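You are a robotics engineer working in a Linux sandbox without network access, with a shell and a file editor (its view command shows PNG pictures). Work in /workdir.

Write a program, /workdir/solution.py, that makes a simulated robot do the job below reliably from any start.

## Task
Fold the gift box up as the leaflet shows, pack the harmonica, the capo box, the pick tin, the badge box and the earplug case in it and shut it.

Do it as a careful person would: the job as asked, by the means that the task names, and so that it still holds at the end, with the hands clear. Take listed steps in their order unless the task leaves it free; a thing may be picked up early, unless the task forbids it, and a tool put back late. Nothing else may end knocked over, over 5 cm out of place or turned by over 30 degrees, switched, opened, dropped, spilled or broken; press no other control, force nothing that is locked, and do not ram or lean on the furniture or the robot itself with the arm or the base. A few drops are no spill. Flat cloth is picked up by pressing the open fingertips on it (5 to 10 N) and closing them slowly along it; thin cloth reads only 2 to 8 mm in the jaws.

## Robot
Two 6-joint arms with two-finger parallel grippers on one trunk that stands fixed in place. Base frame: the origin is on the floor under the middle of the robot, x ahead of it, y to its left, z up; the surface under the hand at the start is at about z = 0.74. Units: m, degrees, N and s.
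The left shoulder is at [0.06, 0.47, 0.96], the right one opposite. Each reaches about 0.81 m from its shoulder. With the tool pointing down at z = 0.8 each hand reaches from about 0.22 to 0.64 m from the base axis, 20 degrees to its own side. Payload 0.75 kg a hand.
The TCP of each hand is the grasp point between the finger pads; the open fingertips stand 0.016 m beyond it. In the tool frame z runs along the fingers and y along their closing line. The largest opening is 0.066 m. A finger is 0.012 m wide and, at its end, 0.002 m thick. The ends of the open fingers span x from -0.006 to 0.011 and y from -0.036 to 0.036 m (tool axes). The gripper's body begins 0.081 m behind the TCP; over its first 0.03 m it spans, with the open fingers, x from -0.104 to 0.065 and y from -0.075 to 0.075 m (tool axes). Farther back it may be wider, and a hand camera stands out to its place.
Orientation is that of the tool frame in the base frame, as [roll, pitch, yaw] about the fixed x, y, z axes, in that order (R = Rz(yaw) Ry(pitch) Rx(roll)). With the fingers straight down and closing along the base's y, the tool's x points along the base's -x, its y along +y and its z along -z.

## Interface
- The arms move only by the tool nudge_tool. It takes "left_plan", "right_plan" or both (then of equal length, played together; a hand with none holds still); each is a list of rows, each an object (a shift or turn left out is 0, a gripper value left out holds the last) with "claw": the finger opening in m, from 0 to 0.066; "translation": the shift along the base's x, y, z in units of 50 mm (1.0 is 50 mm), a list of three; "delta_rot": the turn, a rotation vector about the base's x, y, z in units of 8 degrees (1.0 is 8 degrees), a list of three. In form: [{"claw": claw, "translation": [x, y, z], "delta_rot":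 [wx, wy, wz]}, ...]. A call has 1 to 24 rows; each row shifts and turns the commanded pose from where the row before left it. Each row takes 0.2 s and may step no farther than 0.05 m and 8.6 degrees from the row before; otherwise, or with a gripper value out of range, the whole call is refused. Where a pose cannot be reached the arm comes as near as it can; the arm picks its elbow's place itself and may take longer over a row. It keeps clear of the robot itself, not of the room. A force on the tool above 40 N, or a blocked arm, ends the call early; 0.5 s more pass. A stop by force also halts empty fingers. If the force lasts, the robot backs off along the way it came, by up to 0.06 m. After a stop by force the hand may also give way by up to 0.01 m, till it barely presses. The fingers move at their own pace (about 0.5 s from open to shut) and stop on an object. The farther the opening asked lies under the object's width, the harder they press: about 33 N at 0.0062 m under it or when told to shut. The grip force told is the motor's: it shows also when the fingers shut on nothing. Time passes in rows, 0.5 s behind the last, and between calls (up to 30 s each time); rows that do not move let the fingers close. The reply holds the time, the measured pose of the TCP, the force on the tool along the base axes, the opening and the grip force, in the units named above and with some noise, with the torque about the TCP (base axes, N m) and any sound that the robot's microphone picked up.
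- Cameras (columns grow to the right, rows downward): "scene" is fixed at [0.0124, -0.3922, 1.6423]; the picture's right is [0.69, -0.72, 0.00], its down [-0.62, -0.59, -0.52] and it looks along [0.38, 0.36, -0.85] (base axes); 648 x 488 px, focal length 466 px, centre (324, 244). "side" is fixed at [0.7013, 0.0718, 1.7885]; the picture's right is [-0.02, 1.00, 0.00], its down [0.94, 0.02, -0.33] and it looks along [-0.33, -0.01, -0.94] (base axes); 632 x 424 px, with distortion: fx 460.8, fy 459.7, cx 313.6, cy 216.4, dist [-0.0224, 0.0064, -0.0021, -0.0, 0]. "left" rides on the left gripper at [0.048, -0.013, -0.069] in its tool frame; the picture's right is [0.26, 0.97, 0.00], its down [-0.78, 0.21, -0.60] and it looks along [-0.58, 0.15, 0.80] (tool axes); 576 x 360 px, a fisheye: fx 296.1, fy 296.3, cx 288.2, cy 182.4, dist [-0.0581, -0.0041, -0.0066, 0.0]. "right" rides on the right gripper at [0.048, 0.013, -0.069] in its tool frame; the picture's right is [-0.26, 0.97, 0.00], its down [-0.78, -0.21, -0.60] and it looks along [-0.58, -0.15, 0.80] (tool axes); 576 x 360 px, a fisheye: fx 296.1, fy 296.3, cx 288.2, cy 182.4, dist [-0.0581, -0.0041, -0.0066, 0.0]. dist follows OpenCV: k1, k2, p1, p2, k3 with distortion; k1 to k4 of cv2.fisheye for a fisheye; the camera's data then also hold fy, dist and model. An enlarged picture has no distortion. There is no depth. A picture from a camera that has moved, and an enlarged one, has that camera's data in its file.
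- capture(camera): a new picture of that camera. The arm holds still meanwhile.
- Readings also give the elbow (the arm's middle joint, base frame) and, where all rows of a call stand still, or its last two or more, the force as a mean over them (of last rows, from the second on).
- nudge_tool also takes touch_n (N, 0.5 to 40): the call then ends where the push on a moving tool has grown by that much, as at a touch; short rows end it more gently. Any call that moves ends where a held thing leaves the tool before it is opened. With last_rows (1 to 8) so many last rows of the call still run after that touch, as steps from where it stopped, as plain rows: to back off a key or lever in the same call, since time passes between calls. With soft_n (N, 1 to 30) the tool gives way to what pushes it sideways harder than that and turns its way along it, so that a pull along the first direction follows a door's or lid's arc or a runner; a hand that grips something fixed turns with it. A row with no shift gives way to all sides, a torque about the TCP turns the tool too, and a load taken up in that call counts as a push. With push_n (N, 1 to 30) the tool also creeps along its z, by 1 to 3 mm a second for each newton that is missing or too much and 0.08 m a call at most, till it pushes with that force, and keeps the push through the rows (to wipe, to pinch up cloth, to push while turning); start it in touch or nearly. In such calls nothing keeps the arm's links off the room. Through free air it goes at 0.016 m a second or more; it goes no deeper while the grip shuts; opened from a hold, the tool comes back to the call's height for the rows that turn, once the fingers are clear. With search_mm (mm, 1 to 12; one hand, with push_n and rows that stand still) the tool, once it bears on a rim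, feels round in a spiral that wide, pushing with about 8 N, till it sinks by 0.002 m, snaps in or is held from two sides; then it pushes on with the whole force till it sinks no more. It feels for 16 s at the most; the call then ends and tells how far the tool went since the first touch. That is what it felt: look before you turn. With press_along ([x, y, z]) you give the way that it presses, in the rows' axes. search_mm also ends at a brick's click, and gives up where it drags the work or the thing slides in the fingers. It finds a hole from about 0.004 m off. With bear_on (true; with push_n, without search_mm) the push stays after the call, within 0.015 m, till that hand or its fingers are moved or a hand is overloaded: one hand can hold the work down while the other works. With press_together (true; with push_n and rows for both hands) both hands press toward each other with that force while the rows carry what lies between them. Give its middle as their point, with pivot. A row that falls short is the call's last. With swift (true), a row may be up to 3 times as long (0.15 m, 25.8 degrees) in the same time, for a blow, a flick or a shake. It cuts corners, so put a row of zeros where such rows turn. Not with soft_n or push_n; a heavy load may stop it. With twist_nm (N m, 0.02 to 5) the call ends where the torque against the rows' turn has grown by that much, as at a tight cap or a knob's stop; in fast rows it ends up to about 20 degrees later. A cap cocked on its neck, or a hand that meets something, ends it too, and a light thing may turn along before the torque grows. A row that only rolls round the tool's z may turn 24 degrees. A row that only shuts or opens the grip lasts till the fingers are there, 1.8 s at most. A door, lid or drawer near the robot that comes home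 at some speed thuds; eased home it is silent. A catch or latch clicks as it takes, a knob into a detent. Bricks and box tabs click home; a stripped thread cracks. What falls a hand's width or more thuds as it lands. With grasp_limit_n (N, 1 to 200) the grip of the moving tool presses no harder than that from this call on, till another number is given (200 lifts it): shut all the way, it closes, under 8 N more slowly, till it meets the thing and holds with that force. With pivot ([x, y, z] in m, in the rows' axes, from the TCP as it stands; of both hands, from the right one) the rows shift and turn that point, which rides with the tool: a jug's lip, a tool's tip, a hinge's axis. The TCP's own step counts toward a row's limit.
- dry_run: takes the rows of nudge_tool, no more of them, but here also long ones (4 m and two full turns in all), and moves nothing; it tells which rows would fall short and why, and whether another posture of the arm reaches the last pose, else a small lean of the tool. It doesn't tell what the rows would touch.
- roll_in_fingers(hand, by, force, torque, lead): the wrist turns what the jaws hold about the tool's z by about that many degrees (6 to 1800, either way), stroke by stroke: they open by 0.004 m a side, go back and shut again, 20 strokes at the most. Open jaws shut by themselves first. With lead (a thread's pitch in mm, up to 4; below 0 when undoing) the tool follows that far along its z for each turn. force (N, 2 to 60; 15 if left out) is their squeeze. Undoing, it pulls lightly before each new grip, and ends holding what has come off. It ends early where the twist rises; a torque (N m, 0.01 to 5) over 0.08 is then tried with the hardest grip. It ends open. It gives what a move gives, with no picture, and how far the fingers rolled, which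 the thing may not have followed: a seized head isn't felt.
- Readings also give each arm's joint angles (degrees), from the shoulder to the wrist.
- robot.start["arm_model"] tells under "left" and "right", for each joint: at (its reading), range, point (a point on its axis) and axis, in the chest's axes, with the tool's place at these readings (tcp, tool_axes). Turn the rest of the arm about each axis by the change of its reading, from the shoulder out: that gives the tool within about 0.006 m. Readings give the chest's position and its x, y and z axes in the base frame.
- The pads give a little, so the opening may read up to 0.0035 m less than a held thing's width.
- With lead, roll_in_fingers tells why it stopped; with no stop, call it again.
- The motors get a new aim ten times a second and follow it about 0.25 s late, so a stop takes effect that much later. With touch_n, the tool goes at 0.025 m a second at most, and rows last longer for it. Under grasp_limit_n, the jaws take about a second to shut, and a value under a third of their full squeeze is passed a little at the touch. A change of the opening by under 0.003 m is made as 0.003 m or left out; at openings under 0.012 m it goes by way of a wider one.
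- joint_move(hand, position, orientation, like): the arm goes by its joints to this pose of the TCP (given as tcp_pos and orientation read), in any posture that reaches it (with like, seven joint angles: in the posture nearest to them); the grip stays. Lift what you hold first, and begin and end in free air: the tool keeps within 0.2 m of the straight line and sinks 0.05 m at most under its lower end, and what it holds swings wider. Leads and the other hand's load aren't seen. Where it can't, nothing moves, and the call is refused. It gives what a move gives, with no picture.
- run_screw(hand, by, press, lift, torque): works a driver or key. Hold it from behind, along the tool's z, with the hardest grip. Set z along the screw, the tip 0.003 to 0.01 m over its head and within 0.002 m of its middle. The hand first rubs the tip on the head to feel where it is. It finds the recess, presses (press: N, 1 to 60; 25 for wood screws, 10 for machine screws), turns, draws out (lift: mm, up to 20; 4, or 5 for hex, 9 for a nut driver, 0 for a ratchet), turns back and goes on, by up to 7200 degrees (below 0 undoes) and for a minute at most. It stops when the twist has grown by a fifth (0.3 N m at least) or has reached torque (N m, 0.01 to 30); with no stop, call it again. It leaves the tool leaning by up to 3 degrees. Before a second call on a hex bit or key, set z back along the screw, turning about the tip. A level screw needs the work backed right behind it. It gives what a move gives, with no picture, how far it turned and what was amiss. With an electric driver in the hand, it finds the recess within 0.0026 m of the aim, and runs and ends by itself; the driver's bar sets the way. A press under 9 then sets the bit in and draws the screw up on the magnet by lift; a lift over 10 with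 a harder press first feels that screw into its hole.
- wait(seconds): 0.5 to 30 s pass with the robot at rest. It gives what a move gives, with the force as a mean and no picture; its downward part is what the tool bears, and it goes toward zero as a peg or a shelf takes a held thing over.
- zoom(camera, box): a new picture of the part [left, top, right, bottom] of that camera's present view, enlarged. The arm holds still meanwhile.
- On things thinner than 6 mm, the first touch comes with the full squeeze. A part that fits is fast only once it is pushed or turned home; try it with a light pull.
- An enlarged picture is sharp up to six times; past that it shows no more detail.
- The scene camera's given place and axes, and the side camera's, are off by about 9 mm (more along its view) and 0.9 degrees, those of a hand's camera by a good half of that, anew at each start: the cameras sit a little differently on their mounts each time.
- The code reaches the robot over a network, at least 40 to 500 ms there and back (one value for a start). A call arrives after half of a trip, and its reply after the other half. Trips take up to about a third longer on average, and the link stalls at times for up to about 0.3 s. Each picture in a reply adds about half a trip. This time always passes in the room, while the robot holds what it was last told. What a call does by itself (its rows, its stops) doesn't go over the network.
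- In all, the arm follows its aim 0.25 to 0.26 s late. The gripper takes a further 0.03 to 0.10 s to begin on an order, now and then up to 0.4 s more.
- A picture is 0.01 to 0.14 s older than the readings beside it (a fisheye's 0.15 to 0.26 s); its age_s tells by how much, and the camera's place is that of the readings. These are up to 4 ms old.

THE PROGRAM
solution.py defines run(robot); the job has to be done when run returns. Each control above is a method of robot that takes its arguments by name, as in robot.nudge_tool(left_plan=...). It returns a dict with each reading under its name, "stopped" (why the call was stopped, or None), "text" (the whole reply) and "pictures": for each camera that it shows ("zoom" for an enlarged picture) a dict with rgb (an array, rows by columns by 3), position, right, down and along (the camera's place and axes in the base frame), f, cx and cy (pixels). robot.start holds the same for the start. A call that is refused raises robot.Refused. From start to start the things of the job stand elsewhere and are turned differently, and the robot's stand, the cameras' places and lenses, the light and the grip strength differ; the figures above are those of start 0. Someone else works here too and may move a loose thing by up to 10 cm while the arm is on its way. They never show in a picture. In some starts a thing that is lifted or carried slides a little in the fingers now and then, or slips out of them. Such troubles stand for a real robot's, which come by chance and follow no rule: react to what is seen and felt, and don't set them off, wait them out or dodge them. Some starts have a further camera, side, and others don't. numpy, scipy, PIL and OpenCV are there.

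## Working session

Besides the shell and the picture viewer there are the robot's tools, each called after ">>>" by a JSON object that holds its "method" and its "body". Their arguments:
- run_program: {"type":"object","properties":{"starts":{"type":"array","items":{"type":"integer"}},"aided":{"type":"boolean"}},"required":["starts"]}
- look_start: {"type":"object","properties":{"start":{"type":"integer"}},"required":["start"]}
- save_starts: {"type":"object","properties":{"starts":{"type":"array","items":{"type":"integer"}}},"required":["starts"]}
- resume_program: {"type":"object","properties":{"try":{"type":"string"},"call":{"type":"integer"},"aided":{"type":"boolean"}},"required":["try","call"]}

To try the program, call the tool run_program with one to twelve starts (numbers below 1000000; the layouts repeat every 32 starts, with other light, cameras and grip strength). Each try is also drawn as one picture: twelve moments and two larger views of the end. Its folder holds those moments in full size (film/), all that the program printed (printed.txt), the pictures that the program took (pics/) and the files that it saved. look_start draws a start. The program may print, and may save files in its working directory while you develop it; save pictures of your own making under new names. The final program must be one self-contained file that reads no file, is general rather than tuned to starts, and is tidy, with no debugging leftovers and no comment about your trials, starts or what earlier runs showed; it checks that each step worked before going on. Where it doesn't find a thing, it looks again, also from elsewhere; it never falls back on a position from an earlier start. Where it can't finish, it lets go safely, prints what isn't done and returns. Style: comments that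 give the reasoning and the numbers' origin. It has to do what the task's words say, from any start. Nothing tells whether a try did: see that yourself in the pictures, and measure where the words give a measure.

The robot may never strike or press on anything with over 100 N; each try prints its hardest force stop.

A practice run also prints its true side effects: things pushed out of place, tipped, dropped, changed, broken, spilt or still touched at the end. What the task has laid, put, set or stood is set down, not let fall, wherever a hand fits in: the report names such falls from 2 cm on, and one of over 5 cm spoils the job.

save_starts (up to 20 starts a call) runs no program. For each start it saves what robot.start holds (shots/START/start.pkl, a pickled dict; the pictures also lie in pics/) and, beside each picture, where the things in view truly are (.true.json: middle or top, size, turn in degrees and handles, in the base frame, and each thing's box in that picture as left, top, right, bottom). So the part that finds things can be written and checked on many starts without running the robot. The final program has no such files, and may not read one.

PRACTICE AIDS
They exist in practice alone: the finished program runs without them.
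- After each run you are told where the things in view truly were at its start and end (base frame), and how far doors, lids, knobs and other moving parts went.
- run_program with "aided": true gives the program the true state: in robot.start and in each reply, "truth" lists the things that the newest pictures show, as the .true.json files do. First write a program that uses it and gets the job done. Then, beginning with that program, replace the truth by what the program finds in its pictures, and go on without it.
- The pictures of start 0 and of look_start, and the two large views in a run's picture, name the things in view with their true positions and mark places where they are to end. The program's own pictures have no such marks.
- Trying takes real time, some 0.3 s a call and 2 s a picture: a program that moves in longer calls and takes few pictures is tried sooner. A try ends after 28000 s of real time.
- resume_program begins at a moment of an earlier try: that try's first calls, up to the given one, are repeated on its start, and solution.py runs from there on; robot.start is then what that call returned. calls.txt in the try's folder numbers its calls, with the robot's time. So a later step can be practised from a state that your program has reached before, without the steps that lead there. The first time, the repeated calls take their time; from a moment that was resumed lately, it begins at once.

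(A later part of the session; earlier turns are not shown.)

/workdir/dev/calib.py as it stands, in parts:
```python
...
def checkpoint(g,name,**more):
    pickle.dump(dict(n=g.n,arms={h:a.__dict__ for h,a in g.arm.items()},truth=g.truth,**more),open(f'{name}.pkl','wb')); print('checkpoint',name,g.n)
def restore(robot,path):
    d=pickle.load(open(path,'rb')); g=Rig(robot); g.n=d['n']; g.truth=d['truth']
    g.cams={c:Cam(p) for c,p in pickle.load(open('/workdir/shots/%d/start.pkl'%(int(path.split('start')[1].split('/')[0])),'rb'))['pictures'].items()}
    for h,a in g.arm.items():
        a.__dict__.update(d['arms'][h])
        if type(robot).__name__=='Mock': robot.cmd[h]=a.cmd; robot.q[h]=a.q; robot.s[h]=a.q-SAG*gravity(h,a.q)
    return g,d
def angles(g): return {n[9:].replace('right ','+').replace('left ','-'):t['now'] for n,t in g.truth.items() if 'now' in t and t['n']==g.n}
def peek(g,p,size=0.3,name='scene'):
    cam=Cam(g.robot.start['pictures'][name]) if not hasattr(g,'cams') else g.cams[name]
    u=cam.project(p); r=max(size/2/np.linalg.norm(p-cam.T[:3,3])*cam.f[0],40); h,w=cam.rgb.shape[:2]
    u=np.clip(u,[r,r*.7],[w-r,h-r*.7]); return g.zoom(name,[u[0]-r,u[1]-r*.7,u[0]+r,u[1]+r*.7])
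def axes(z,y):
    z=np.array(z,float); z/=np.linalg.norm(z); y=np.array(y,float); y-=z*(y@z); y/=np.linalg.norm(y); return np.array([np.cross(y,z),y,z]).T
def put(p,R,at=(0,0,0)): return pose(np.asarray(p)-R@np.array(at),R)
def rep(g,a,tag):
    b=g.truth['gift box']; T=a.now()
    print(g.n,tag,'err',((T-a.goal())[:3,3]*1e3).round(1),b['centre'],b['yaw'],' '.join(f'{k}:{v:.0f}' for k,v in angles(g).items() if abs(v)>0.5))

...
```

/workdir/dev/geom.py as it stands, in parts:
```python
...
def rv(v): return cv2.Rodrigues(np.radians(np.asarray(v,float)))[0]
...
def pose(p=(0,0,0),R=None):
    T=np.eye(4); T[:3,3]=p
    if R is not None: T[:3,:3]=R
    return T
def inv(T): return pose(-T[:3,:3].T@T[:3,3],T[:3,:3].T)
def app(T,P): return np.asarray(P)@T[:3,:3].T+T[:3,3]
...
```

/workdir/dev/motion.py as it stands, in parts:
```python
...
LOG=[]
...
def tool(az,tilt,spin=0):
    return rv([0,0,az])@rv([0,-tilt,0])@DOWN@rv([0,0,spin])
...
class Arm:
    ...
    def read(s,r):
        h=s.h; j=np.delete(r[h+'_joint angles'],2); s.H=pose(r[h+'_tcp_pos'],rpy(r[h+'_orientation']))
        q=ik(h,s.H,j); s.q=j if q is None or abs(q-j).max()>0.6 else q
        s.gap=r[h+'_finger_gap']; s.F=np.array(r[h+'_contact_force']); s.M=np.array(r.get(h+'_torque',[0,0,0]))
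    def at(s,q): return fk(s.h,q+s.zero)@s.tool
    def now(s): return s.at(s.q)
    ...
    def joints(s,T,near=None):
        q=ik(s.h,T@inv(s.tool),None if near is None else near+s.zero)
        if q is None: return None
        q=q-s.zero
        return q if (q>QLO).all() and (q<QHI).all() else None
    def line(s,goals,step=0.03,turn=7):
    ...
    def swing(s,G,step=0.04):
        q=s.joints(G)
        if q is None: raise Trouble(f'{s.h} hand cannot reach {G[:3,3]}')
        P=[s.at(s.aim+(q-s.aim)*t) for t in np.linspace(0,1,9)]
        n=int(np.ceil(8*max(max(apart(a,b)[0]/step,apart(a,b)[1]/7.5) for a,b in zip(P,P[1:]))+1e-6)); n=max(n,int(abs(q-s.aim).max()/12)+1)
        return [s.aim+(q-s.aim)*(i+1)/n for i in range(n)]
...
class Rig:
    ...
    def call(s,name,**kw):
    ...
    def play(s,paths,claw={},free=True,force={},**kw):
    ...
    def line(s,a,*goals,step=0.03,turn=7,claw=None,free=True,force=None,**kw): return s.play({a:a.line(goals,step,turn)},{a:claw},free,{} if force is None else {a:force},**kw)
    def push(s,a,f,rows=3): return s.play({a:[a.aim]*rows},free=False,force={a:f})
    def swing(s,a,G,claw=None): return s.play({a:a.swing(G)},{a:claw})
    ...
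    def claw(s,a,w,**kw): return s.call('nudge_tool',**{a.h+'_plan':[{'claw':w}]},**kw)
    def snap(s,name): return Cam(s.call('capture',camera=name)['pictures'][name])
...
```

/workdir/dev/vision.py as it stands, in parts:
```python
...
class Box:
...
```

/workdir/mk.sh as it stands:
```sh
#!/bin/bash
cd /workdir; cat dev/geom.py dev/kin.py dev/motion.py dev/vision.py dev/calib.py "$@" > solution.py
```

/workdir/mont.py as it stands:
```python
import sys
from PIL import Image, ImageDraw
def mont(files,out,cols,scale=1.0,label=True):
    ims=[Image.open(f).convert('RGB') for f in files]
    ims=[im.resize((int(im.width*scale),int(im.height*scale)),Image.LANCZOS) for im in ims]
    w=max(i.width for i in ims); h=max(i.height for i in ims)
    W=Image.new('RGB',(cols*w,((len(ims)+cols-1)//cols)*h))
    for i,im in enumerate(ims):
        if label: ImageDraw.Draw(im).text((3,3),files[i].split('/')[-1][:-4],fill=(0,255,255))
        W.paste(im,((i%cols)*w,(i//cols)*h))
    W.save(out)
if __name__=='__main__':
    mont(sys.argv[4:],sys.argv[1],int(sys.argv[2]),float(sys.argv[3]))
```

```bash
cd /workdir; cat > dev/e9.py <<'E'
def run(robot):
    g,d=restore(robot,'/workdir/runs/015_start23/c.pkl'); L,R=g.L,g.R; box=Box(d['T'])
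    try:
        a=R
        def P(x,z,lean,gap):
            return put(box.at(-x,0,z),box.T[:3,:3]@rv([0,lean,0])@axes([0,0,-1],[-1,0,0]),(0,-gap/2,0))
        def where(tag):
            A,B=app(inv(box.T),app(a.now(),[[0,-a.gap/2,0],[0,a.gap/2,0]]))*1e3; rep(g,a,f'{tag} A {A.round(1)} B {B.round(1)} gap {a.gap*1e3:.1f} grip {g.last[a.h+"_grasp_force"]}')
        def peekt(): peek(g,box.at(-100,0,30),name='scene')
        st=[22,0.056]
        def go(lean,gap,claw=None):
            n=int(max(abs(lean-st[0])/4,abs(gap-st[1])/0.008,1))+1; S=np.linspace(st,[lean,gap],n+1)[1:]; st[:]=lean,gap
            a.point=np.array([0,-gap/2,0])
            g.play({a:[a.joints(P(93,2,l,w),a.aim) for l,w in S]},{a:claw},free=False); where(f'lean {lean} gap {gap} claw {claw}')
        go(35,0.056); go(48,0.056); go(48,0.066,0.066); go(-1,0.066); g.call('wait',seconds=5); where('waited')
        g.claw(a,0.0); where('regrip'); go(-1,a.gap); go(15,a.gap);  go(30,a.gap); go(40,a.gap); go(40,0.066,0.066); go(-1,0.066)
        g.claw(a,0.0); where('regrip'); go(-1,a.gap); go(15,a.gap); go(0,0.066,0.066)
        g.claw(a,0.0); where('regrip'); go(-1,a.gap); go(30,a.gap); peekt(); go(10,0.066,0.066); g.call('wait',seconds=20); where('waited')
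        g.snap('right'); peekt()
        checkpoint(g,'c',T=box.T)
    finally: pickle.dump(LOG,open('log.pkl','wb'))
E
./mk.sh dev/e9.py; python3 dev/mock.py 23 | tail -1
```

```text
calls 24 time 57.699999999999996
```

>>> {"method": "resume_program", "body": {"try": "015_start23", "call": 58, "aided": true}}

```text
start 23: the program ran to its end; ended at 151 s after 24 calls; force stops 0; side effects: gift box is still touched; picture: runs/018_start23/film.png
truly, at the start (base frame, m): gift box middle [0.388, -0.06, 0.741], turned -4.0 degrees; harmonica middle [0.428, -0.369, 0.75], turned -20.0 degrees; gift box inside top [0.388, -0.059, 0.743], turned -4.0 degrees; capo box middle [0.598, -0.346, 0.75], turned 98.0 degrees; pick tin middle [0.325, -0.477, 0.749], turned 149.0 degrees; badge box middle [0.291, 0.298, 0.749], turned 172.0 degrees; earplug case middle [0.473, 0.441, 0.75], turned -24.0 degrees; gift box inner wall middle [0.375, -0.222, 0.741], turned to -0.0 degrees (shut 90.0, open 0.0); gift box wall top middle [0.378, -0.193, 0.741], turned to -0.0 degrees (shut 90.0, open 0.0); gift box front wall middle [0.38, -0.163, 0.741], turned to -0.0 degrees (shut 90.0, open 0.0); gift box right front ear middle [0.503, -0.172, 0.741], turned to -0.0 degrees (shut 90.0, open 0.0); gift box left front ear middle [0.257, -0.153, 0.741], turned to -0.0 degrees (shut 90.0, open 0.0); gift box left back ear middle [0.273, 0.051, 0.741], turned to 0.0 degrees (shut 90.0, open 0.0); gift box left lid wing middle [0.291, 0.152, 0.741], turned to 0.0 degrees (shut 90.0, open 0.0); gift box left side middle [0.265, -0.051, 0.741], turned to 0.0 degrees (shut 90.0, open 0.0); gift box back wall middle [0.395, 0.043, 0.741], turned to -0.0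 degrees (shut 90.0, open 0.0)
truly, at the end (base frame, m): gift box middle [0.39, -0.058, 0.741], turned -6.0 degrees; harmonica middle [0.428, -0.369, 0.75], turned -20.0 degrees; gift box inside top [0.39, -0.057, 0.743], turned -6.0 degrees; capo box middle [0.598, -0.346, 0.75], turned 98.0 degrees; pick tin middle [0.325, -0.477, 0.749], turned 149.0 degrees; badge box middle [0.291, 0.298, 0.749], turned 172.0 degrees; earplug case middle [0.473, 0.441, 0.75], turned -24.0 degrees; gift box left side middle [0.27, -0.047, 0.754], turned to 27.1 degrees (shut 90.0, open 0.0); gift box left back ear middle [0.28, 0.055, 0.754], turned to 0.0 degrees (shut 90.0, open 0.0); gift box left front ear middle [0.26, -0.149, 0.754], turned to 0.0 degrees (shut 90.0, open 0.0); gift box back wall middle [0.4, 0.044, 0.742], turned to 0.0 degrees (shut 90.0, open 0.0); gift box front wall middle [0.38, -0.161, 0.742], turned to 0.0 degrees (shut 90.0, open 0.0); gift box wall top middle [0.377, -0.191, 0.742], turned to -0.0 degrees (shut 90.0, open 0.0); gift box left lid wing middle [0.298, 0.156, 0.742], turned to 0.0 degrees (shut 90.0, open 0.0); gift box inner wall middle [0.374, -0.22, 0.742], turned to -0.0 degrees (shut 90.0, open 0.0); gift box lid middle [0.41, 0.142, 0.742], turned to -0.0 degrees (shut 90.0, open 0.0)
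truly, parts that move: gift box inner wall turns from 90 (shut) to 0 (open) degrees: -0 at the start, -0 to -0 on the way, -0 at the end; gift box wall top turns from 90 (shut) to 0 (open) degrees: -0 at the start, -0 to -0 on the way, -0 at the end; gift box front wall turns from 90 (shut) to 0 (open) degrees: -0 at the start, -0 to 0.1 on the way, 0 at the end; gift box right front ear turns from 90 (shut) to 0 (open) degrees: -0 at the start, -0 to -0 on the way, -0 at the end; gift box left front ear turns from 90 (shut) to 0 (open) degrees: -0 at the start, -0 to -0 on the way, 0 at the end; gift box left back ear turns from 90 (shut) to 0 (open) degrees: 0 at the start, 0 to 0 on the way, 0 at the end; gift box left lid wing turns from 90 (shut) to 0 (open) degrees: 0 at the start, 0 to 0 on the way, 0 at the end; gift box left side turns from 90 (shut) to 0 (open) degrees: 0 at the start, 0 to 59.9 on the way, 27.1 at the end
B [-160.6    2.6    3.1] gap 66.0 grip 0.2 err [-1.4  2.9  2.4] [0.392, -0.056, 0.741] -5.0 -side:13
64 regrip A [-101.2    1.6    4.8] B [-150.     1.6    3.6] gap 48.8 grip 7.6 err [0.5 1.6 2.8] [0.386, -0.056, 0.741] -4.0 -side:13
65 lean -1 gap 0.0488 claw None A [-99.5   3.5   4.8] B [-147.3    3.4    4.1] gap 47.8 grip 7.4 err [-5.7  3.9  2.9] [0.388, -0.055, 0.741] -4.0 -side:14
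66 lean 15 gap 0.0478 claw None A [-98.5   3.3   5.2] B [-144.7    3.2   17.5] gap 47.8 grip 7.7 err [-5.2  3.7  3.2] [0.388, -0.055, 0.741] -4.0 -side:30
67 lean 30 gap 0.0478 claw None A [-97.2   3.3   5.6] B [-138.6    3.2   29.5] gap 47.8 grip 7.6 err [-3.9  3.6  3.6] [0.388, -0.054, 0.741] -4.0 -side:45
68 lean 40 gap 0.0478 claw None A [-96.5   3.3   5.5] B [-133.1    3.1   36.2] gap 47.8 grip 7.5 err [-3.3  3.5  3.5] [0.389, -0.054, 0.741] -4.0 -side:55
69 lean 40 gap 0.066 claw 0.066 A [-92.3   5.3   5. ] B [-142.5    4.5   46.1] gap 64.8 grip 0.0 err [1.2 4.8 2.3] [0.392, -0.053, 0.741] -4.0 -side:23
70 lean -1 gap 0.066 claw None A [-93.9   0.9   4.5] B [-159.9    1.2    3.5] gap 66.0 grip 0.5 err [-0.8  1.1  2.6] [0.391, -0.056, 0.741] -4.0 -side:23
71 regrip A [-101.9    0.1    4.8] B [-147.7    0.4    3.7] gap 45.8 grip 7.6 err [1.2 0.2 2.8] [0.384, -0.056, 0.741] -5.0 -side:23
72 lean -1 gap 0.0458 claw None A [-100.1    1.8    4.8] B [-145.3    1.7    4.1] gap 45.2 grip 8.1 err [-6.6  2.2  2.8] [0.386, -0.055, 0.742] -5.0 -side:24
73 lean 15 gap 0.0452 claw None A [-98.7   2.1   5.1] B [-142.1    2.    16.9] gap 45.0 grip 6.9 err [-5.4  2.5  3.1] [0.387, -0.054, 0.741] -5.0 -side:40
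74 lean 0 gap 0.066 claw 0.066 A [-92.1   2.6   4.7] B [-158.1    2.7    4.4] gap 66.0 grip 0.1 err [1.1 2.6 2.6] [0.392, -0.055, 0.741] -5.0 -side:24
75 regrip A [-100.4    0.6    4.7] B [-146.8    0.7    4.3] gap 46.4 grip 6.5 err [2.4 0.5 2.5] [0.385, -0.056, 0.741] -6.0 -side:23
76 lean -1 gap 0.0464 claw None A [-99.1   5.3   4.3] B [-143.3    5.7    3.6] gap 44.2 grip 7.4 err [-4.5  5.9  2.3] [0.386, -0.056, 0.741] -6.0 -side:28
77 lean 30 gap 0.0442 claw None A [-98.2   5.    4.8] B [-135.5    4.4   26.5] gap 43.2 grip 7.1 err [-4.3  5.   2.6] [0.386, -0.056, 0.741] -6.0 -side:60
79 lean 10 gap 0.066 claw 0.066 A [-93.1   4.4   4.7] B [-158.2    3.7   16. ] gap 66.0 grip 0.1 err [0.2 4.  2.6] [0.391, -0.057, 0.741] -6.0 -side:27
80 waited A [-94.    2.4   4.8] B [-159.1    1.9   15.9] gap 66.0 grip 0.0 err [-0.9  2.3  2.6] [0.39, -0.058, 0.741] -6.0 -side:27
checkpoint c 82
```

```bash
cd /workdir; head -8 runs/018_start23/printed.txt; cat start0/pics/*.true.json 2>/dev/null | head -5; ls pics start0/pics tmp | head -60
```

```text
59 lean 35 gap 0.056 claw None A [-96.    0.7   5.2] B [-138.3    0.    34.6] gap 51.6 grip 4.4 err [-1.2  0.4  1.9] [0.387, -0.059, 0.741] -5.0 -side:38
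60 lean 48 gap 0.056 claw None A [-98.2   2.2   4.8] B [-124.1    1.9   33.1] gap 38.4 grip 0.1 err [ 0.7  2.  -3.9] [0.388, -0.059, 0.741] -5.0 -side:13
61 lean 48 gap 0.066 claw 0.066 A [-93.9   5.    4.6] B [-136.7    4.3   52.2] gap 64.0 grip 0.1 err [0.1 4.6 1.9] [0.392, -0.056, 0.741] -5.0 -side:13
62 lean -1 gap 0.066 claw None A [-94.5   3.1   4.5] B [-160.5    3.1    3.3] gap 66.0 grip 0.1 err [-1.3  3.2  2.5] [0.392, -0.056, 0.742] -5.0 -side:13
63 waited A [-94.7   2.9   4.6] B [-160.6    2.6    3.1] gap 66.0 grip 0.2 err [-1.4  2.9  2.4] [0.392, -0.056, 0.741] -5.0 -side:13
64 regrip A [-101.2    1.6    4.8] B [-150.     1.6    3.6] gap 48.8 grip 7.6 err [0.5 1.6 2.8] [0.386, -0.056, 0.741] -4.0 -side:13
65 lean -1 gap 0.0488 claw None A [-99.5   3.5   4.8] B [-147.3    3.4    4.1] gap 47.8 grip 7.4 err [-5.7  3.9  2.9] [0.388, -0.055, 0.741] -4.0 -side:14
66 lean 15 gap 0.0478 claw None A [-98.5   3.3   5.2] B [-144.7    3.2   17.5] gap 47.8 grip 7.7 err [-5.2  3.7  3.2] [0.388, -0.055, 0.741] -4.0 -side:30
pics:

start0/pics:
000_left.json
000_left.png
000_right.json
000_right.png
000_scene.json
000_scene.png
000_side.json
000_side.png

tmp:
a.png
b.png
c.pkl
cal23.pkl
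calfit.py
f00.png
f01.png
f02.png
f03.png
f04.png
f05.png
f06.png
f07.png
f08.png
f09.png
f10.png
f11.png
f12.png
f13.png
f14.png
f15.png
f16.png
f17.png
f18.png
f19.png
f20.png
f21.png
fing.py
fit.py
fitk.py
flatfit.py
lag.py
lag2.py
log.pkl
m.png
m_scene.png
m_side.png
rect.png
rect.py
top.py
```

```bash
cd /workdir; cat > dev/e9.py <<'E'
def run(robot):
    g,d=restore(robot,'/workdir/runs/018_start23/c.pkl'); L,R=g.L,g.R; box=Box(d['T'])
    try:
        a=R
        def P(x,z,lean,gap):
            return put(box.at(-x,0,z),box.T[:3,:3]@rv([0,lean,0])@axes([0,0,-1],[-1,0,0]),(0,-gap/2,0))
        def where(tag):
            print(g.n,tag,'gap',a.gap,g.last[a.h+"_grasp_force"],angles(g).get('-side'),g.truth['gift box']['centre'])
        def peekt(): peek(g,box.at(-100,0,30),name='scene')
        st=[10,0.066]
        def go(lean,gap,claw=None,say=True):
            n=int(max(abs(lean-st[0])/6,abs(gap-st[1])/0.012,1))+1; S=np.linspace(st,[lean,gap],n+1)[1:]; st[:]=lean,gap
            a.point=np.array([0,-gap/2,0])
            g.play({a:[a.joints(P(93,2,l,w),a.aim) for l,w in S]},{a:claw},free=False)
            if say: where(f'lean {lean} claw {claw}')
        def grip(): g.claw(a,0.0); go(st[0],a.gap,say=False); where('grip')
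        def release(): go(min(st[0],20),0.066,0.066,False); go(-1,0.066)
        go(-1,0.066,say=False); grip(); go(44,a.gap); release()
        grip(); go(44,a.gap); release()
        grip(); go(0,a.gap); release()
        grip(); go(20,a.gap); release()
        grip(); go(20,a.gap); g.call('wait',seconds=30); release()
        grip(); go(45,a.gap); peekt(); release(); g.call('wait',seconds=30); where('waited')
        g.snap('right'); peekt()
        checkpoint(g,'c',T=box.T)
    finally: pickle.dump(LOG,open('log.pkl','wb'))
E
./mk.sh dev/e9.py; python3 dev/mock.py 23 | tail -1
```

```text
calls 36 time 102.7
```

>>> {"method": "resume_program", "body": {"try": "018_start23", "call": 82, "aided": true}}

```text
start 23: the program crashed; ended at 172 s after 10 calls; force stops 1, the hardest at 40 N; side effects: gift box left side is still touched; picture: runs/019_start23/film.png
truly, at the start (base frame, m): gift box middle [0.388, -0.06, 0.741], turned -4.0 degrees; harmonica middle [0.428, -0.369, 0.75], turned -20.0 degrees; gift box inside top [0.388, -0.059, 0.743], turned -4.0 degrees; capo box middle [0.598, -0.346, 0.75], turned 98.0 degrees; pick tin middle [0.325, -0.477, 0.749], turned 149.0 degrees; badge box middle [0.291, 0.298, 0.749], turned 172.0 degrees; earplug case middle [0.473, 0.441, 0.75], turned -24.0 degrees; gift box inner wall middle [0.375, -0.222, 0.741], turned to -0.0 degrees (shut 90.0, open 0.0); gift box wall top middle [0.378, -0.193, 0.741], turned to -0.0 degrees (shut 90.0, open 0.0); gift box front wall middle [0.38, -0.163, 0.741], turned to -0.0 degrees (shut 90.0, open 0.0); gift box right front ear middle [0.503, -0.172, 0.741], turned to -0.0 degrees (shut 90.0, open 0.0); gift box left front ear middle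 [0.257, -0.153, 0.741], turned to -0.0 degrees (shut 90.0, open 0.0); gift box left back ear middle [0.273, 0.051, 0.741], turned to 0.0 degrees (shut 90.0, open 0.0); gift box left lid wing middle [0.291, 0.152, 0.741], turned to 0.0 degrees (shut 90.0, open 0.0); gift box left side middle [0.265, -0.051, 0.741], turned to 0.0 degrees (shut 90.0, open 0.0); gift box back wall middle [0.395, 0.043, 0.741], turned to -0.0 degrees (shut 90.0, open 0.0)
truly, at the end (base frame, m): gift box middle [0.402, -0.045, 0.741], turned -4.0 degrees; harmonica middle [0.428, -0.369, 0.75], turned -20.0 degrees; gift box inside top [0.402, -0.044, 0.743], turned -4.0 degrees; capo box middle [0.598, -0.346, 0.75], turned 98.0 degrees; pick tin middle [0.325, -0.477, 0.749], turned 149.0 degrees; badge box middle [0.291, 0.298, 0.749], turned 172.0 degrees; earplug case middle [0.473, 0.441, 0.75], turned -24.0 degrees; gift box left side middle [0.292, -0.037, 0.765], turned to 60.0 degrees (shut 90.0, open 0.0); gift box left back ear middle [0.3, 0.065, 0.764], turned to 0.0 degrees (shut 90.0, open 0.0); gift box left front ear middle [0.285, -0.139, 0.764], turned to 0.0 degrees (shut 90.0, open 0.0); gift box back wall middle [0.409, 0.058, 0.742], turned to 0.0 degrees (shut 90.0, open 0.0); gift box front wall middle [0.394, -0.148, 0.742], turned to 0.2 degrees (shut 90.0, open 0.0); gift box wall top middle [0.392, -0.178, 0.742], turned to -0.0 degrees (shut 90.0, open 0.0); gift box inner wall middle [0.39, -0.207, 0.742], turned to -0.0 degrees (shut 90.0, open 0.0); gift box left lid wing middle [0.305, 0.167, 0.742], turned to 0.0 degrees (shut 90.0, open 0.0); gift box right side middle [0.525, -0.054, 0.742], turned to 0.2 degrees (shut 90.0, open 0.0)
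truly, parts that move: gift box inner wall turns from 90 (shut) to 0 (open) degrees: -0 at the start, -0 to -0 on the way, -0 at the end; gift box wall top turns from 90 (shut) to 0 (open) degrees: -0 at the start, -0 to -0 on the way, -0 at the end; gift box front wall turns from 90 (shut) to 0 (open) degrees: -0 at the start, -0 to 0.2 on the way, 0.2 at the end; gift box right front ear turns from 90 (shut) to 0 (open) degrees: -0 at the start, -0 to -0 on the way, -0 at the end; gift box left front ear turns from 90 (shut) to 0 (open) degrees: -0 at the start, -0 to -0 on the way, 0 at the end; gift box left back ear turns from 90 (shut) to 0 (open) degrees: 0 at the start, 0 to 0 on the way, 0 at the end; gift box left lid wing turns from 90 (shut) to 0 (open) degrees: 0 at the start, 0 to 0 on the way, 0 at the end; gift box left side turns from 90 (shut) to 0 (open) degrees: 0 at the start, 0 to 115.2 on the way, 60 at the end
p 0.0194 1.4 107.9 [0.384, -0.059, 0.741]
88 lean -1 claw None gap 0.066 0.1 54.0 [0.389, -0.057, 0.741]
90 grip gap 0.0024 9.0 87.3 [0.38, -0.052, 0.741]
91 lean 44 claw None gap 0.0122 8.3 115.2 [0.392, -0.05, 0.741]
92 !! stopped in row 1 (right hand): the force on the tool passed its limit at 40 N (the readings are from after the stop); the commanded pose is now the measured one ['stops so far: 1, the hardest at 40 N', 'stopped in row 1 (right hand): the force on the tool passed its limit at 40 N (the readings are from after the stop); the commanded pose is now the measured one']
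Traceback (most recent call last):
  File "solution.py", line 388, in run
    grip(); go(44,a.gap); release()
                          ~~~~~~~^^
  File "solution.py", line 386, in release
    def release(): go(min(st[0],20),0.066,0.066,False); go(-1,0.066)
                   ~~^^^^^^^^^^^^^^^^^^^^^^^^^^^^^^^^^
  File "solution.py", line 383, in go
    g.play({a:[a.joints(P(93,2,l,w),a.aim) for l,w in S]},{a:claw},free=False)
    ~~~~~~^^^^^^^^^^^^^^^^^^^^^^^^^^^^^^^^^^^^^^^^^^^^^^^^^^^^^^^^^^^^^^^^^^^^
  File "solution.py", line 177, in play
    if r['stopped'] or 'out of reach' in r['text']: raise Trouble(r['text'])
                                                    ^^^^^^^^^^^^^^^^^^^^^^^^
<run_path>.Trouble: time: 172.3
left_tcp_pos: [0.2652, 0.4027, 0.995]
left_orientation: [179.5, 0.1, 161.7]
left_contact_force: [0.4, -0.4, -0.6]
left_torque: [0.04, 0.0, 0.0]
left_finger_gap: 0.066
left_grasp_force: 0.0
left_joint angles: [18.6, -26.0, 0.0, 127.7, -0.5, 78.3, 0.4]
left_elbow: [-0.014, 0.4949, 1.256]
right_tcp_pos: [0.3018, -0.0348, 0.7818]
right_orientation: [134.0, 4.0, -95.2]
right_contact_force: [-18.5, -17.1, 7.8]
right_torque: [0.11, -0.18, -0.13]
right_finger_gap: 0.0488
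right_grasp_force: 0.3
right_joint angles: [47.1, 61.9, 0.0, 53.5, 36.8, 93.8, -46.8]
right_elbow: [0.2593, -0.256, 1.049]
right joints allow a turn about the tool's z of: [220.0, -120.0]
chest position: [0.0, -0.0001, 0.9601]
chest axes: [[1.0, 0.0, 0.0], [0.0, 1.0, 0.0], [0.0, 0.0, 1.0]]
stops so far: 1, the hardest at 40 N
stopped in row 1 (right hand): the force on the tool passed its limit at 40 N (the readings are from after the stop); the commanded pose is now the measured one
```

```bash
cd /workdir; head -8 runs/019_start23/printed.txt | cut -c1-200; ls runs/019_start23/pics; P=runs/019_start23/pics; python3 mont.py tmp/m.png 2 1.0 $P/*zoom.png | tail -1; ls runs/019_start23/film; grep -l leaflet -r shots/23 | head
```

```text
85 grip gap 0.04 3.4 36.2 [0.384, -0.059, 0.741]
86 lean 44 claw None gap 0.0194 1.4 107.9 [0.384, -0.059, 0.741]
88 lean -1 claw None gap 0.066 0.1 54.0 [0.389, -0.057, 0.741]
90 grip gap 0.0024 9.0 87.3 [0.38, -0.052, 0.741]
91 lean 44 claw None gap 0.0122 8.3 115.2 [0.392, -0.05, 0.741]
92 !! stopped in row 1 (right hand): the force on the tool passed its limit at 40 N (the readings are from after the stop); the commanded pose is now the measured one ['stops so far: 1, the hardest at
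Traceback (most recent call last):
105_zoom.json
105_zoom.png
00_86s.png
01_93s.png
02_99s.png
03_104s.png
04_110s.png
05_117s.png
06_117s.png
07_124s.png
08_151s.png
09_160s.png
10_169s.png
11_172s.png
```

```bash
cd /workdir; cat > dev/e10.py <<'E'
def run(robot):
    g,d=restore(robot,'/workdir/runs/018_start23/c.pkl'); L,R=g.L,g.R; box=Box(d['T'])
    try:
        a=R
        def P(x,z,lean,gap):
            return put(box.at(-x,0,z),box.T[:3,:3]@rv([0,lean,0])@axes([0,0,-1],[-1,0,0]),(0,-gap/2,0))
        def where(tag):
            print(g.n,tag,(app(inv(box.T),a.now()[:3,3])*1e3).round(1),a.F.round(),'gap',a.gap,{k:v for k,v in angles(g).items() if abs(v)>1},g.truth['gift box']['centre'],g.truth['gift box']['yaw'])
        def peekt(): peek(g,box.at(-100,0,30),name='scene')
        g.line(a,P(93,30,10,0.066),force=[0,0,0],free=False); g.line(a,P(93,70,10,0.066))
        p=box.at(20,220,3); Rl=tool(-40,15,0)
        g.swing(L,pose(p+[0,0,0.05],Rl),claw=0); g.line(L,pose(p+[0,0,0.008],Rl)); g.line(L,pose(p+[0,0,-0.001],Rl),step=0.005,free=False); g.push(L,[0,0,-18]); rep(g,L,'hold')
        g.line(a,P(160,60,-10,0),claw=0); g.line(a,P(160,8,-10,0)); g.line(a,P(125,8,-10,0),step=0.01); where('under')
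        g.line(a,P(105,25,0,0),step=0.01); where('up')
        for x,z in ((85,38),(72,36),(66,30),(60,22),(58,14),(56,8),(56,4)):
            g.line(a,P(x,z,0,0),step=0.005,free=False); where((x,z))
        peekt(); g.line(a,P(66,70,0,0),step=0.01); g.line(a,P(66,90,0,0)); where('off'); g.call('wait',seconds=10); where('waited'); peekt()
        checkpoint(g,'c',T=box.T)
    finally: pickle.dump(LOG,open('log.pkl','wb'))
E
./mk.sh dev/e10.py; python3 dev/mock.py 23 | tail -1
```

```text
calls 22 time 30.899999999999995
```

>>> {"method": "resume_program", "body": {"try": "018_start23", "call": 82, "aided": true}}

```text
start 23: the program crashed; ended at 161 s after 8 calls; force stops 0; side effects: gift box lid is still touched; picture: runs/020_start23/film.png
truly, at the start (base frame, m): gift box middle [0.388, -0.06, 0.741], turned -4.0 degrees; harmonica middle [0.428, -0.369, 0.75], turned -20.0 degrees; gift box inside top [0.388, -0.059, 0.743], turned -4.0 degrees; capo box middle [0.598, -0.346, 0.75], turned 98.0 degrees; pick tin middle [0.325, -0.477, 0.749], turned 149.0 degrees; badge box middle [0.291, 0.298, 0.749], turned 172.0 degrees; earplug case middle [0.473, 0.441, 0.75], turned -24.0 degrees; gift box inner wall middle [0.375, -0.222, 0.741], turned to -0.0 degrees (shut 90.0, open 0.0); gift box wall top middle [0.378, -0.193, 0.741], turned to -0.0 degrees (shut 90.0, open 0.0); gift box front wall middle [0.38, -0.163, 0.741], turned to -0.0 degrees (shut 90.0, open 0.0); gift box right front ear middle [0.503, -0.172, 0.741], turned to -0.0 degrees (shut 90.0, open 0.0); gift box left front ear middle [0.257, -0.153, 0.741], turned to -0.0 degrees (shut 90.0, open 0.0); gift box left back ear middle [0.273, 0.051, 0.741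], turned to 0.0 degrees (shut 90.0, open 0.0); gift box left lid wing middle [0.291, 0.152, 0.741], turned to 0.0 degrees (shut 90.0, open 0.0); gift box left side middle [0.265, -0.051, 0.741], turned to 0.0 degrees (shut 90.0, open 0.0); gift box back wall middle [0.395, 0.043, 0.741], turned to -0.0 degrees (shut 90.0, open 0.0)
truly, at the end (base frame, m): gift box middle [0.39, -0.06, 0.742], turned -6.0 degrees; harmonica middle [0.428, -0.369, 0.75], turned -20.0 degrees; gift box inside top [0.39, -0.058, 0.743], turned -6.0 degrees; capo box middle [0.598, -0.346, 0.75], turned 98.0 degrees; pick tin middle [0.325, -0.477, 0.749], turned 149.0 degrees; badge box middle [0.291, 0.298, 0.749], turned 172.0 degrees; earplug case middle [0.473, 0.441, 0.75], turned -24.0 degrees; gift box lid middle [0.409, 0.141, 0.741], turned to 0.0 degrees (shut 90.0, open 0.0); gift box left side middle [0.27, -0.048, 0.754], turned to 27.1 degrees (shut 90.0, open 0.0); gift box lid flap middle [0.418, 0.234, 0.741], turned to 0.0 degrees (shut 90.0, open 0.0); gift box right lid wing middle [0.521, 0.133, 0.741], turned to 0.0 degrees (shut 90.0, open 0.0); gift box back wall middle [0.4, 0.043, 0.741], turned to -0.0 degrees (shut 90.0, open 0.0); gift box left back ear middle [0.28, 0.054, 0.754], turned to 0.0 degrees (shut 90.0, open 0.0); gift box left front ear middle [0.26, -0.15, 0.754], turned to 0.0 degrees (shut 90.0, open 0.0); gift box left lid wing middle [0.298, 0.155, 0.741], turned to 0.0 degrees (shut 90.0, open 0.0); gift box right back ear middle [0.522, 0.03, 0.742], turned to 0.0 degrees (shut 90.0, open 0.0)
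truly, parts that move: gift box inner wall turns from 90 (shut) to 0 (open) degrees: -0 at the start, -0 to -0 on the way, -0 at the end; gift box wall top turns from 90 (shut) to 0 (open) degrees: -0 at the start, -0 to -0 on the way, -0 at the end; gift box front wall turns from 90 (shut) to 0 (open) degrees: -0 at the start, -0 to -0 on the way, 0 at the end; gift box right front ear turns from 90 (shut) to 0 (open) degrees: -0 at the start, -0 to -0 on the way, -0 at the end; gift box left front ear turns from 90 (shut) to 0 (open) degrees: -0 at the start, -0 to -0 on the way, 0 at the end; gift box left back ear turns from 90 (shut) to 0 (open) degrees: 0 at the start, 0 to 0 on the way, 0 at the end; gift box left lid wing turns from 90 (shut) to 0 (open) degrees: 0 at the start, 0 to 0 on the way, 0 at the end; gift box left side turns from 90 (shut) to 0 (open) degrees: 0 at the start, 0 to 27.1 on the way, 27.1 at the end
88 hold err [ 1.9 -0.2  2.8] [0.39, -0.06, 0.742] -6.0 -side:27
90 !! None ["right hand out of reach, approached as far as the arm can: row 1 (row 1: the arm would meet the robot's body; short by 0.028 m and 1.0 degrees)"]
Traceback (most recent call last):
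  File "solution.py", line 382, in run
    g.line(a,P(160,60,-10,0),claw=0); g.line(a,P(160,8,-10,0)); g.line(a,P(125,8,-10,0),step=0.01); where('under')
                                      ~~~~~~^^^^^^^^^^^^^^^^^^
  File "solution.py", line 182, in line
    def line(s,a,*goals,step=0.03,turn=7,claw=None,free=True,force=None,**kw): return s.play({a:a.line(goals,step,turn)},{a:claw},free,{} if force is None else {a:force},**kw)
                                                                                      ~~~~~~^^^^^^^^^^^^^^^^^^^^^^^^^^^^^^^^^^^^^^^^^^^^^^^^^^^^^^^^^^^^^^^^^^^^^^^^^^^^^^^^^^^
  File "solution.py", line 177, in play
    if r['stopped'] or 'out of reach' in r['text']: raise Trouble(r['text'])
                                                    ^^^^^^^^^^^^^^^^^^^^^^^^
<run_path>.Trouble: time: 161.1
left_tcp_pos: [0.4248, 0.1577, 0.7602]
left_orientation: [179.0, 14.5, 139.2]
left_contact_force: [2.6, -1.6, 18.1]
left_torque: [-0.13, -0.06, 0.02]
left_finger_gap: 0.0
left_grasp_force: 17.3
left_joint angles: [41.0, 35.4, 0.0, 100.7, -2.0, 29.4, 1.9]
left_elbow: [0.2281, 0.3241, 1.17]
right_tcp_pos: [0.2254, -0.0448, 0.8134]
right_orientation: [-172.1, 1.5, -96.1]
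right_contact_force: [0.9, 2.0, 4.8]
right_torque: [-0.07, 0.12, -0.01]
right_finger_gap: 0.033
right_grasp_force: 0.0
right_joint angles: [72.0, 30.3, 0.0, 96.0, -9.6, 51.0, -6.0]
right_elbow: [0.1229, -0.2772, 1.189]
right hand out of reach, approached as far as the arm can: row 1 (row 1: the arm would meet the robot's body; short by 0.028 m and 1.0 degrees)
right joints allow a turn about the tool's z of: [180.0, -170.0]
chest position: [-0.0002, -0.0002, 0.9601]
chest axes: [[1.0, 0.0, 0.0002], [0.0, 1.0, 0.0002], [-0.0002, -0.0002, 1.0]]
```

```bash
cd /workdir; python3 - <<'E'
s=open('dev/e10.py').read()
s=s.replace("        g.line(a,P(160,60,-10,0),claw=0); g.line(a,P(160,8,-10,0)); g.line(a,P(125,8,-10,0),step=0.01); where('under')\n        g.line(a,P(105,25,0,0),step=0.01); where('up')",
"        Q=lambda x,z: P(x-66,z,0,0.066)\n        g.line(a,Q(152,60)); g.line(a,Q(152,8)); g.line(a,Q(135,12),Q(122,25),step=0.005); where('under')\n        g.line(a,Q(105,30),step=0.01); where('up')")
s=s.replace("g.line(a,P(x,z,0,0),step=0.005,free=False)","g.line(a,Q(x,z),step=0.005,free=False)").replace("g.line(a,P(66,70,0,0),step=0.01); g.line(a,P(66,90,0,0))","g.line(a,Q(66,70),step=0.01); g.line(a,Q(66,90))")
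open('dev/e10.py','w').write(s)
E
./mk.sh dev/e10.py; python3 dev/mock.py 23 | tail -1
```

```text
calls 22 time 31.299999999999994
```

>>> {"method": "resume_program", "body": {"try": "018_start23", "call": 82, "aided": true}}

```text
start 23: the program crashed; ended at 171 s after 16 calls; force stops 1, the hardest at 40 N; side effects: gift box lid is still touched; gift box left side is still touched; picture: runs/021_start23/film.png
truly, at the start (base frame, m): gift box middle [0.388, -0.06, 0.741], turned -4.0 degrees; harmonica middle [0.428, -0.369, 0.75], turned -20.0 degrees; gift box inside top [0.388, -0.059, 0.743], turned -4.0 degrees; capo box middle [0.598, -0.346, 0.75], turned 98.0 degrees; pick tin middle [0.325, -0.477, 0.749], turned 149.0 degrees; badge box middle [0.291, 0.298, 0.749], turned 172.0 degrees; earplug case middle [0.473, 0.441, 0.75], turned -24.0 degrees; gift box inner wall middle [0.375, -0.222, 0.741], turned to -0.0 degrees (shut 90.0, open 0.0); gift box wall top middle [0.378, -0.193, 0.741], turned to -0.0 degrees (shut 90.0, open 0.0); gift box front wall middle [0.38, -0.163, 0.741], turned to -0.0 degrees (shut 90.0, open 0.0); gift box right front ear middle [0.503, -0.172, 0.741], turned to -0.0 degrees (shut 90.0, open 0.0); gift box left front ear middle [0.257, -0.153, 0.741], turned to -0.0 degrees (shut 90.0, open 0.0); gift box left back ear middle [0.273, 0.051, 0.741], turned to 0.0 degrees (shut 90.0, open 0.0); gift box left lid wing middle [0.291, 0.152, 0.741], turned to 0.0 degrees (shut 90.0, open 0.0); gift box left side middle [0.265, -0.051, 0.741], turned to 0.0 degrees (shut 90.0, open 0.0); gift box back wall middle [0.395, 0.043, 0.741], turned to -0.0 degrees (shut 90.0, open 0.0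)
truly, at the end (base frame, m): gift box middle [0.397, -0.059, 0.741], turned -4.0 degrees; harmonica middle [0.428, -0.369, 0.75], turned -20.0 degrees; gift box inside top [0.397, -0.057, 0.743], turned -4.0 degrees; capo box middle [0.598, -0.346, 0.75], turned 98.0 degrees; pick tin middle [0.325, -0.477, 0.749], turned 149.0 degrees; badge box middle [0.291, 0.298, 0.749], turned 172.0 degrees; earplug case middle [0.473, 0.441, 0.75], turned -24.0 degrees; gift box lid middle [0.41, 0.142, 0.741], turned to -0.0 degrees (shut 90.0, open 0.0); gift box left side middle [0.322, -0.054, 0.758], turned to 142.3 degrees (shut 90.0, open 0.0); gift box lid flap middle [0.417, 0.235, 0.742], turned to 0.0 degrees (shut 90.0, open 0.0); gift box right lid wing middle [0.523, 0.137, 0.742], turned to 0.0 degrees (shut 90.0, open 0.0); gift box left back ear middle [0.324, 0.048, 0.763], turned to -13.2 degrees (shut 90.0, open 0.0); gift box back wall middle [0.404, 0.044, 0.741], turned to 0.0 degrees (shut 90.0, open 0.0); gift box left front ear middle [0.311, -0.155, 0.763], turned to -13.0 degrees (shut 90.0, open 0.0); gift box front wall middle [0.39, -0.162, 0.742], turned to 0.0 degrees (shut 90.0, open 0.0); gift box left lid wing middle [0.299, 0.152, 0.742], turned to 0.0 degrees (shut 90.0, open 0.0)
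truly, parts that move: gift box inner wall turns from 90 (shut) to 0 (open) degrees: -0 at the start, -0 to -0 on the way, -0 at the end; gift box wall top turns from 90 (shut) to 0 (open) degrees: -0 at the start, -0 to -0 on the way, -0 at the end; gift box front wall turns from 90 (shut) to 0 (open) degrees: -0 at the start, -0 to -0 on the way, 0 at the end; gift box right front ear turns from 90 (shut) to 0 (open) degrees: -0 at the start, -0 to -0 on the way, -0 at the end; gift box left front ear turns from 90 (shut) to 0 (open) degrees: -0 at the start, -13 to -0 on the way, -13 at the end; gift box left back ear turns from 90 (shut) to 0 (open) degrees: 0 at the start, -13.2 to 0 on the way, -13.2 at the end; gift box left lid wing turns from 90 (shut) to 0 (open) degrees: 0 at the start, 0 to 0 on the way, 0 at the end; gift box left side turns from 90 (shut) to 0 (open) degrees: 0 at the start, 0 to 142.4 on the way, 142.3 at the end
 0.742] -4.0
97 (58, 14) [-30.3   4.7  23.7] [-20. -21.  18.] gap 0.066 {'-front ear': -6.2, '-back ear': -6.2, '-side': 140.5} [0.397, -0.059, 0.741] -4.0
98 !! stopped in row 2 (right hand): the force on the tool passed its limit at 40 N (the readings are from after the stop); the commanded pose is now the measured one ['stops so far: 1, the hardest at 40 N', 'stopped in row 2 (right hand): the force on the tool passed its limit at 40 N (the readings are from after the stop); the commanded pose is now the measured one']
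Traceback (most recent call last):
  File "solution.py", line 386, in run
    g.line(a,Q(x,z),step=0.005,free=False); where((x,z))
    ~~~~~~^^^^^^^^^^^^^^^^^^^^^^^^^^^^^^^^
  File "solution.py", line 182, in line
    def line(s,a,*goals,step=0.03,turn=7,claw=None,free=True,force=None,**kw): return s.play({a:a.line(goals,step,turn)},{a:claw},free,{} if force is None else {a:force},**kw)
                                                                                      ~~~~~~^^^^^^^^^^^^^^^^^^^^^^^^^^^^^^^^^^^^^^^^^^^^^^^^^^^^^^^^^^^^^^^^^^^^^^^^^^^^^^^^^^^
  File "solution.py", line 177, in play
    if r['stopped'] or 'out of reach' in r['text']: raise Trouble(r['text'])
                                                    ^^^^^^^^^^^^^^^^^^^^^^^^
<run_path>.Trouble: time: 171.1
left_tcp_pos: [0.426, 0.1589, 0.7601]
left_orientation: [179.2, 14.5, 139.7]
left_contact_force: [0.7, -1.2, 3.8]
left_torque: [0.07, 0.01, 0.0]
left_finger_gap: 0.0
left_grasp_force: 17.5
left_joint angles: [40.7, 35.5, 0.0, 100.7, -1.8, 29.4, 2.0]
left_elbow: [0.2291, 0.3251, 1.1701]
right_tcp_pos: [0.3584, -0.0499, 0.7813]
right_orientation: [177.7, 1.8, -94.1]
right_contact_force: [-1.2, -3.1, 4.0]
right_torque: [0.29, 0.11, 0.06]
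right_finger_gap: 0.066
right_grasp_force: 0.1
right_joint angles: [53.5, 45.0, 0.0, 74.9, 3.3, 60.0, -34.2]
right_elbow: [0.211, -0.2661, 1.1299]
right joints allow a turn about the tool's z of: [210.0, -140.0]
chest position: [-0.0003, -0.0001, 0.9601]
chest axes: [[1.0, 0.0, 0.0004], [0.0, 1.0, 0.0], [-0.0004, 0.0, 1.0]]
stops so far: 1, the hardest at 40 N
stopped in row 2 (right hand): the force on the tool passed its limit at 40 N (the readings are from after the stop); the commanded pose is now the measured one
```

```bash
cd /workdir; head -12 runs/021_start23/printed.txt | cut -c1-200; python3 mont.py tmp/m.png 1 1.5 start0/pics/000_scene.png; ls shots/23/pics; grep -l -i leaflet tmp/*.py; ls runs/003_start9/pics | head -20
```

```text
88 hold err [ 2.4 -0.5  2.7] [0.389, -0.06, 0.742] -6.0 -side:27
91 under [-94.5   3.3  24.1] [-8. -3. -7.] gap 0.066 {'-side': 50.3} [0.39, -0.06, 0.741] -6.0
92 up [-77.5   4.1  29.9] [-15. -15.   4.] gap 0.066 {'-side': 70.4} [0.391, -0.059, 0.741] -5.0
93 (85, 38) [-58.9   3.1  35.5] [-16. -17.   1.] gap 0.066 {'-side': 90.5, 'lid': 1.2} [0.393, -0.06, 0.744] -5.0
94 (72, 36) [-46.2   2.3  33.4] [-18. -17.   2.] gap 0.066 {'-side': 109.3} [0.396, -0.06, 0.744] -4.0
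95 (66, 30) [-36.8   3.7  29.1] [-17. -18.   3.] gap 0.066 {'-side': 126.5} [0.396, -0.06, 0.742] -4.0
96 (60, 22) [-32.    4.2  25.5] [-18. -20.   9.] gap 0.066 {'-front ear': -1.2, '-back ear': -1.3, '-side': 137.0} [0.396, -0.06, 0.742] -4.0
97 (58, 14) [-30.3   4.7  23.7] [-20. -21.  18.] gap 0.066 {'-front ear': -6.2, '-back ear': -6.2, '-side': 140.5} [0.397, -0.059, 0.741] -4.0
98 !! stopped in row 2 (right hand): the force on the tool passed its limit at 40 N (the readings are from after the stop); the commanded pose is now the measured one ['stops so far: 1, the hardest at
Traceback (most recent call last):
000_left.json
000_left.png
000_left.true.json
000_right.json
000_right.png
000_right.true.json
000_scene.json
000_scene.png
000_scene.true.json
000_side.json
000_side.png
000_side.true.json
000_left.json
000_left.png
000_right.json
000_right.png
000_scene.json
000_scene.png
000_side.json
000_side.png
001_zoom.json
001_zoom.png
002_zoom.json
002_zoom.png
003_zoom.json
003_zoom.png
004_zoom.json
004_zoom.png
005_zoom.json
005_zoom.png
007_zoom.json
007_zoom.png
```

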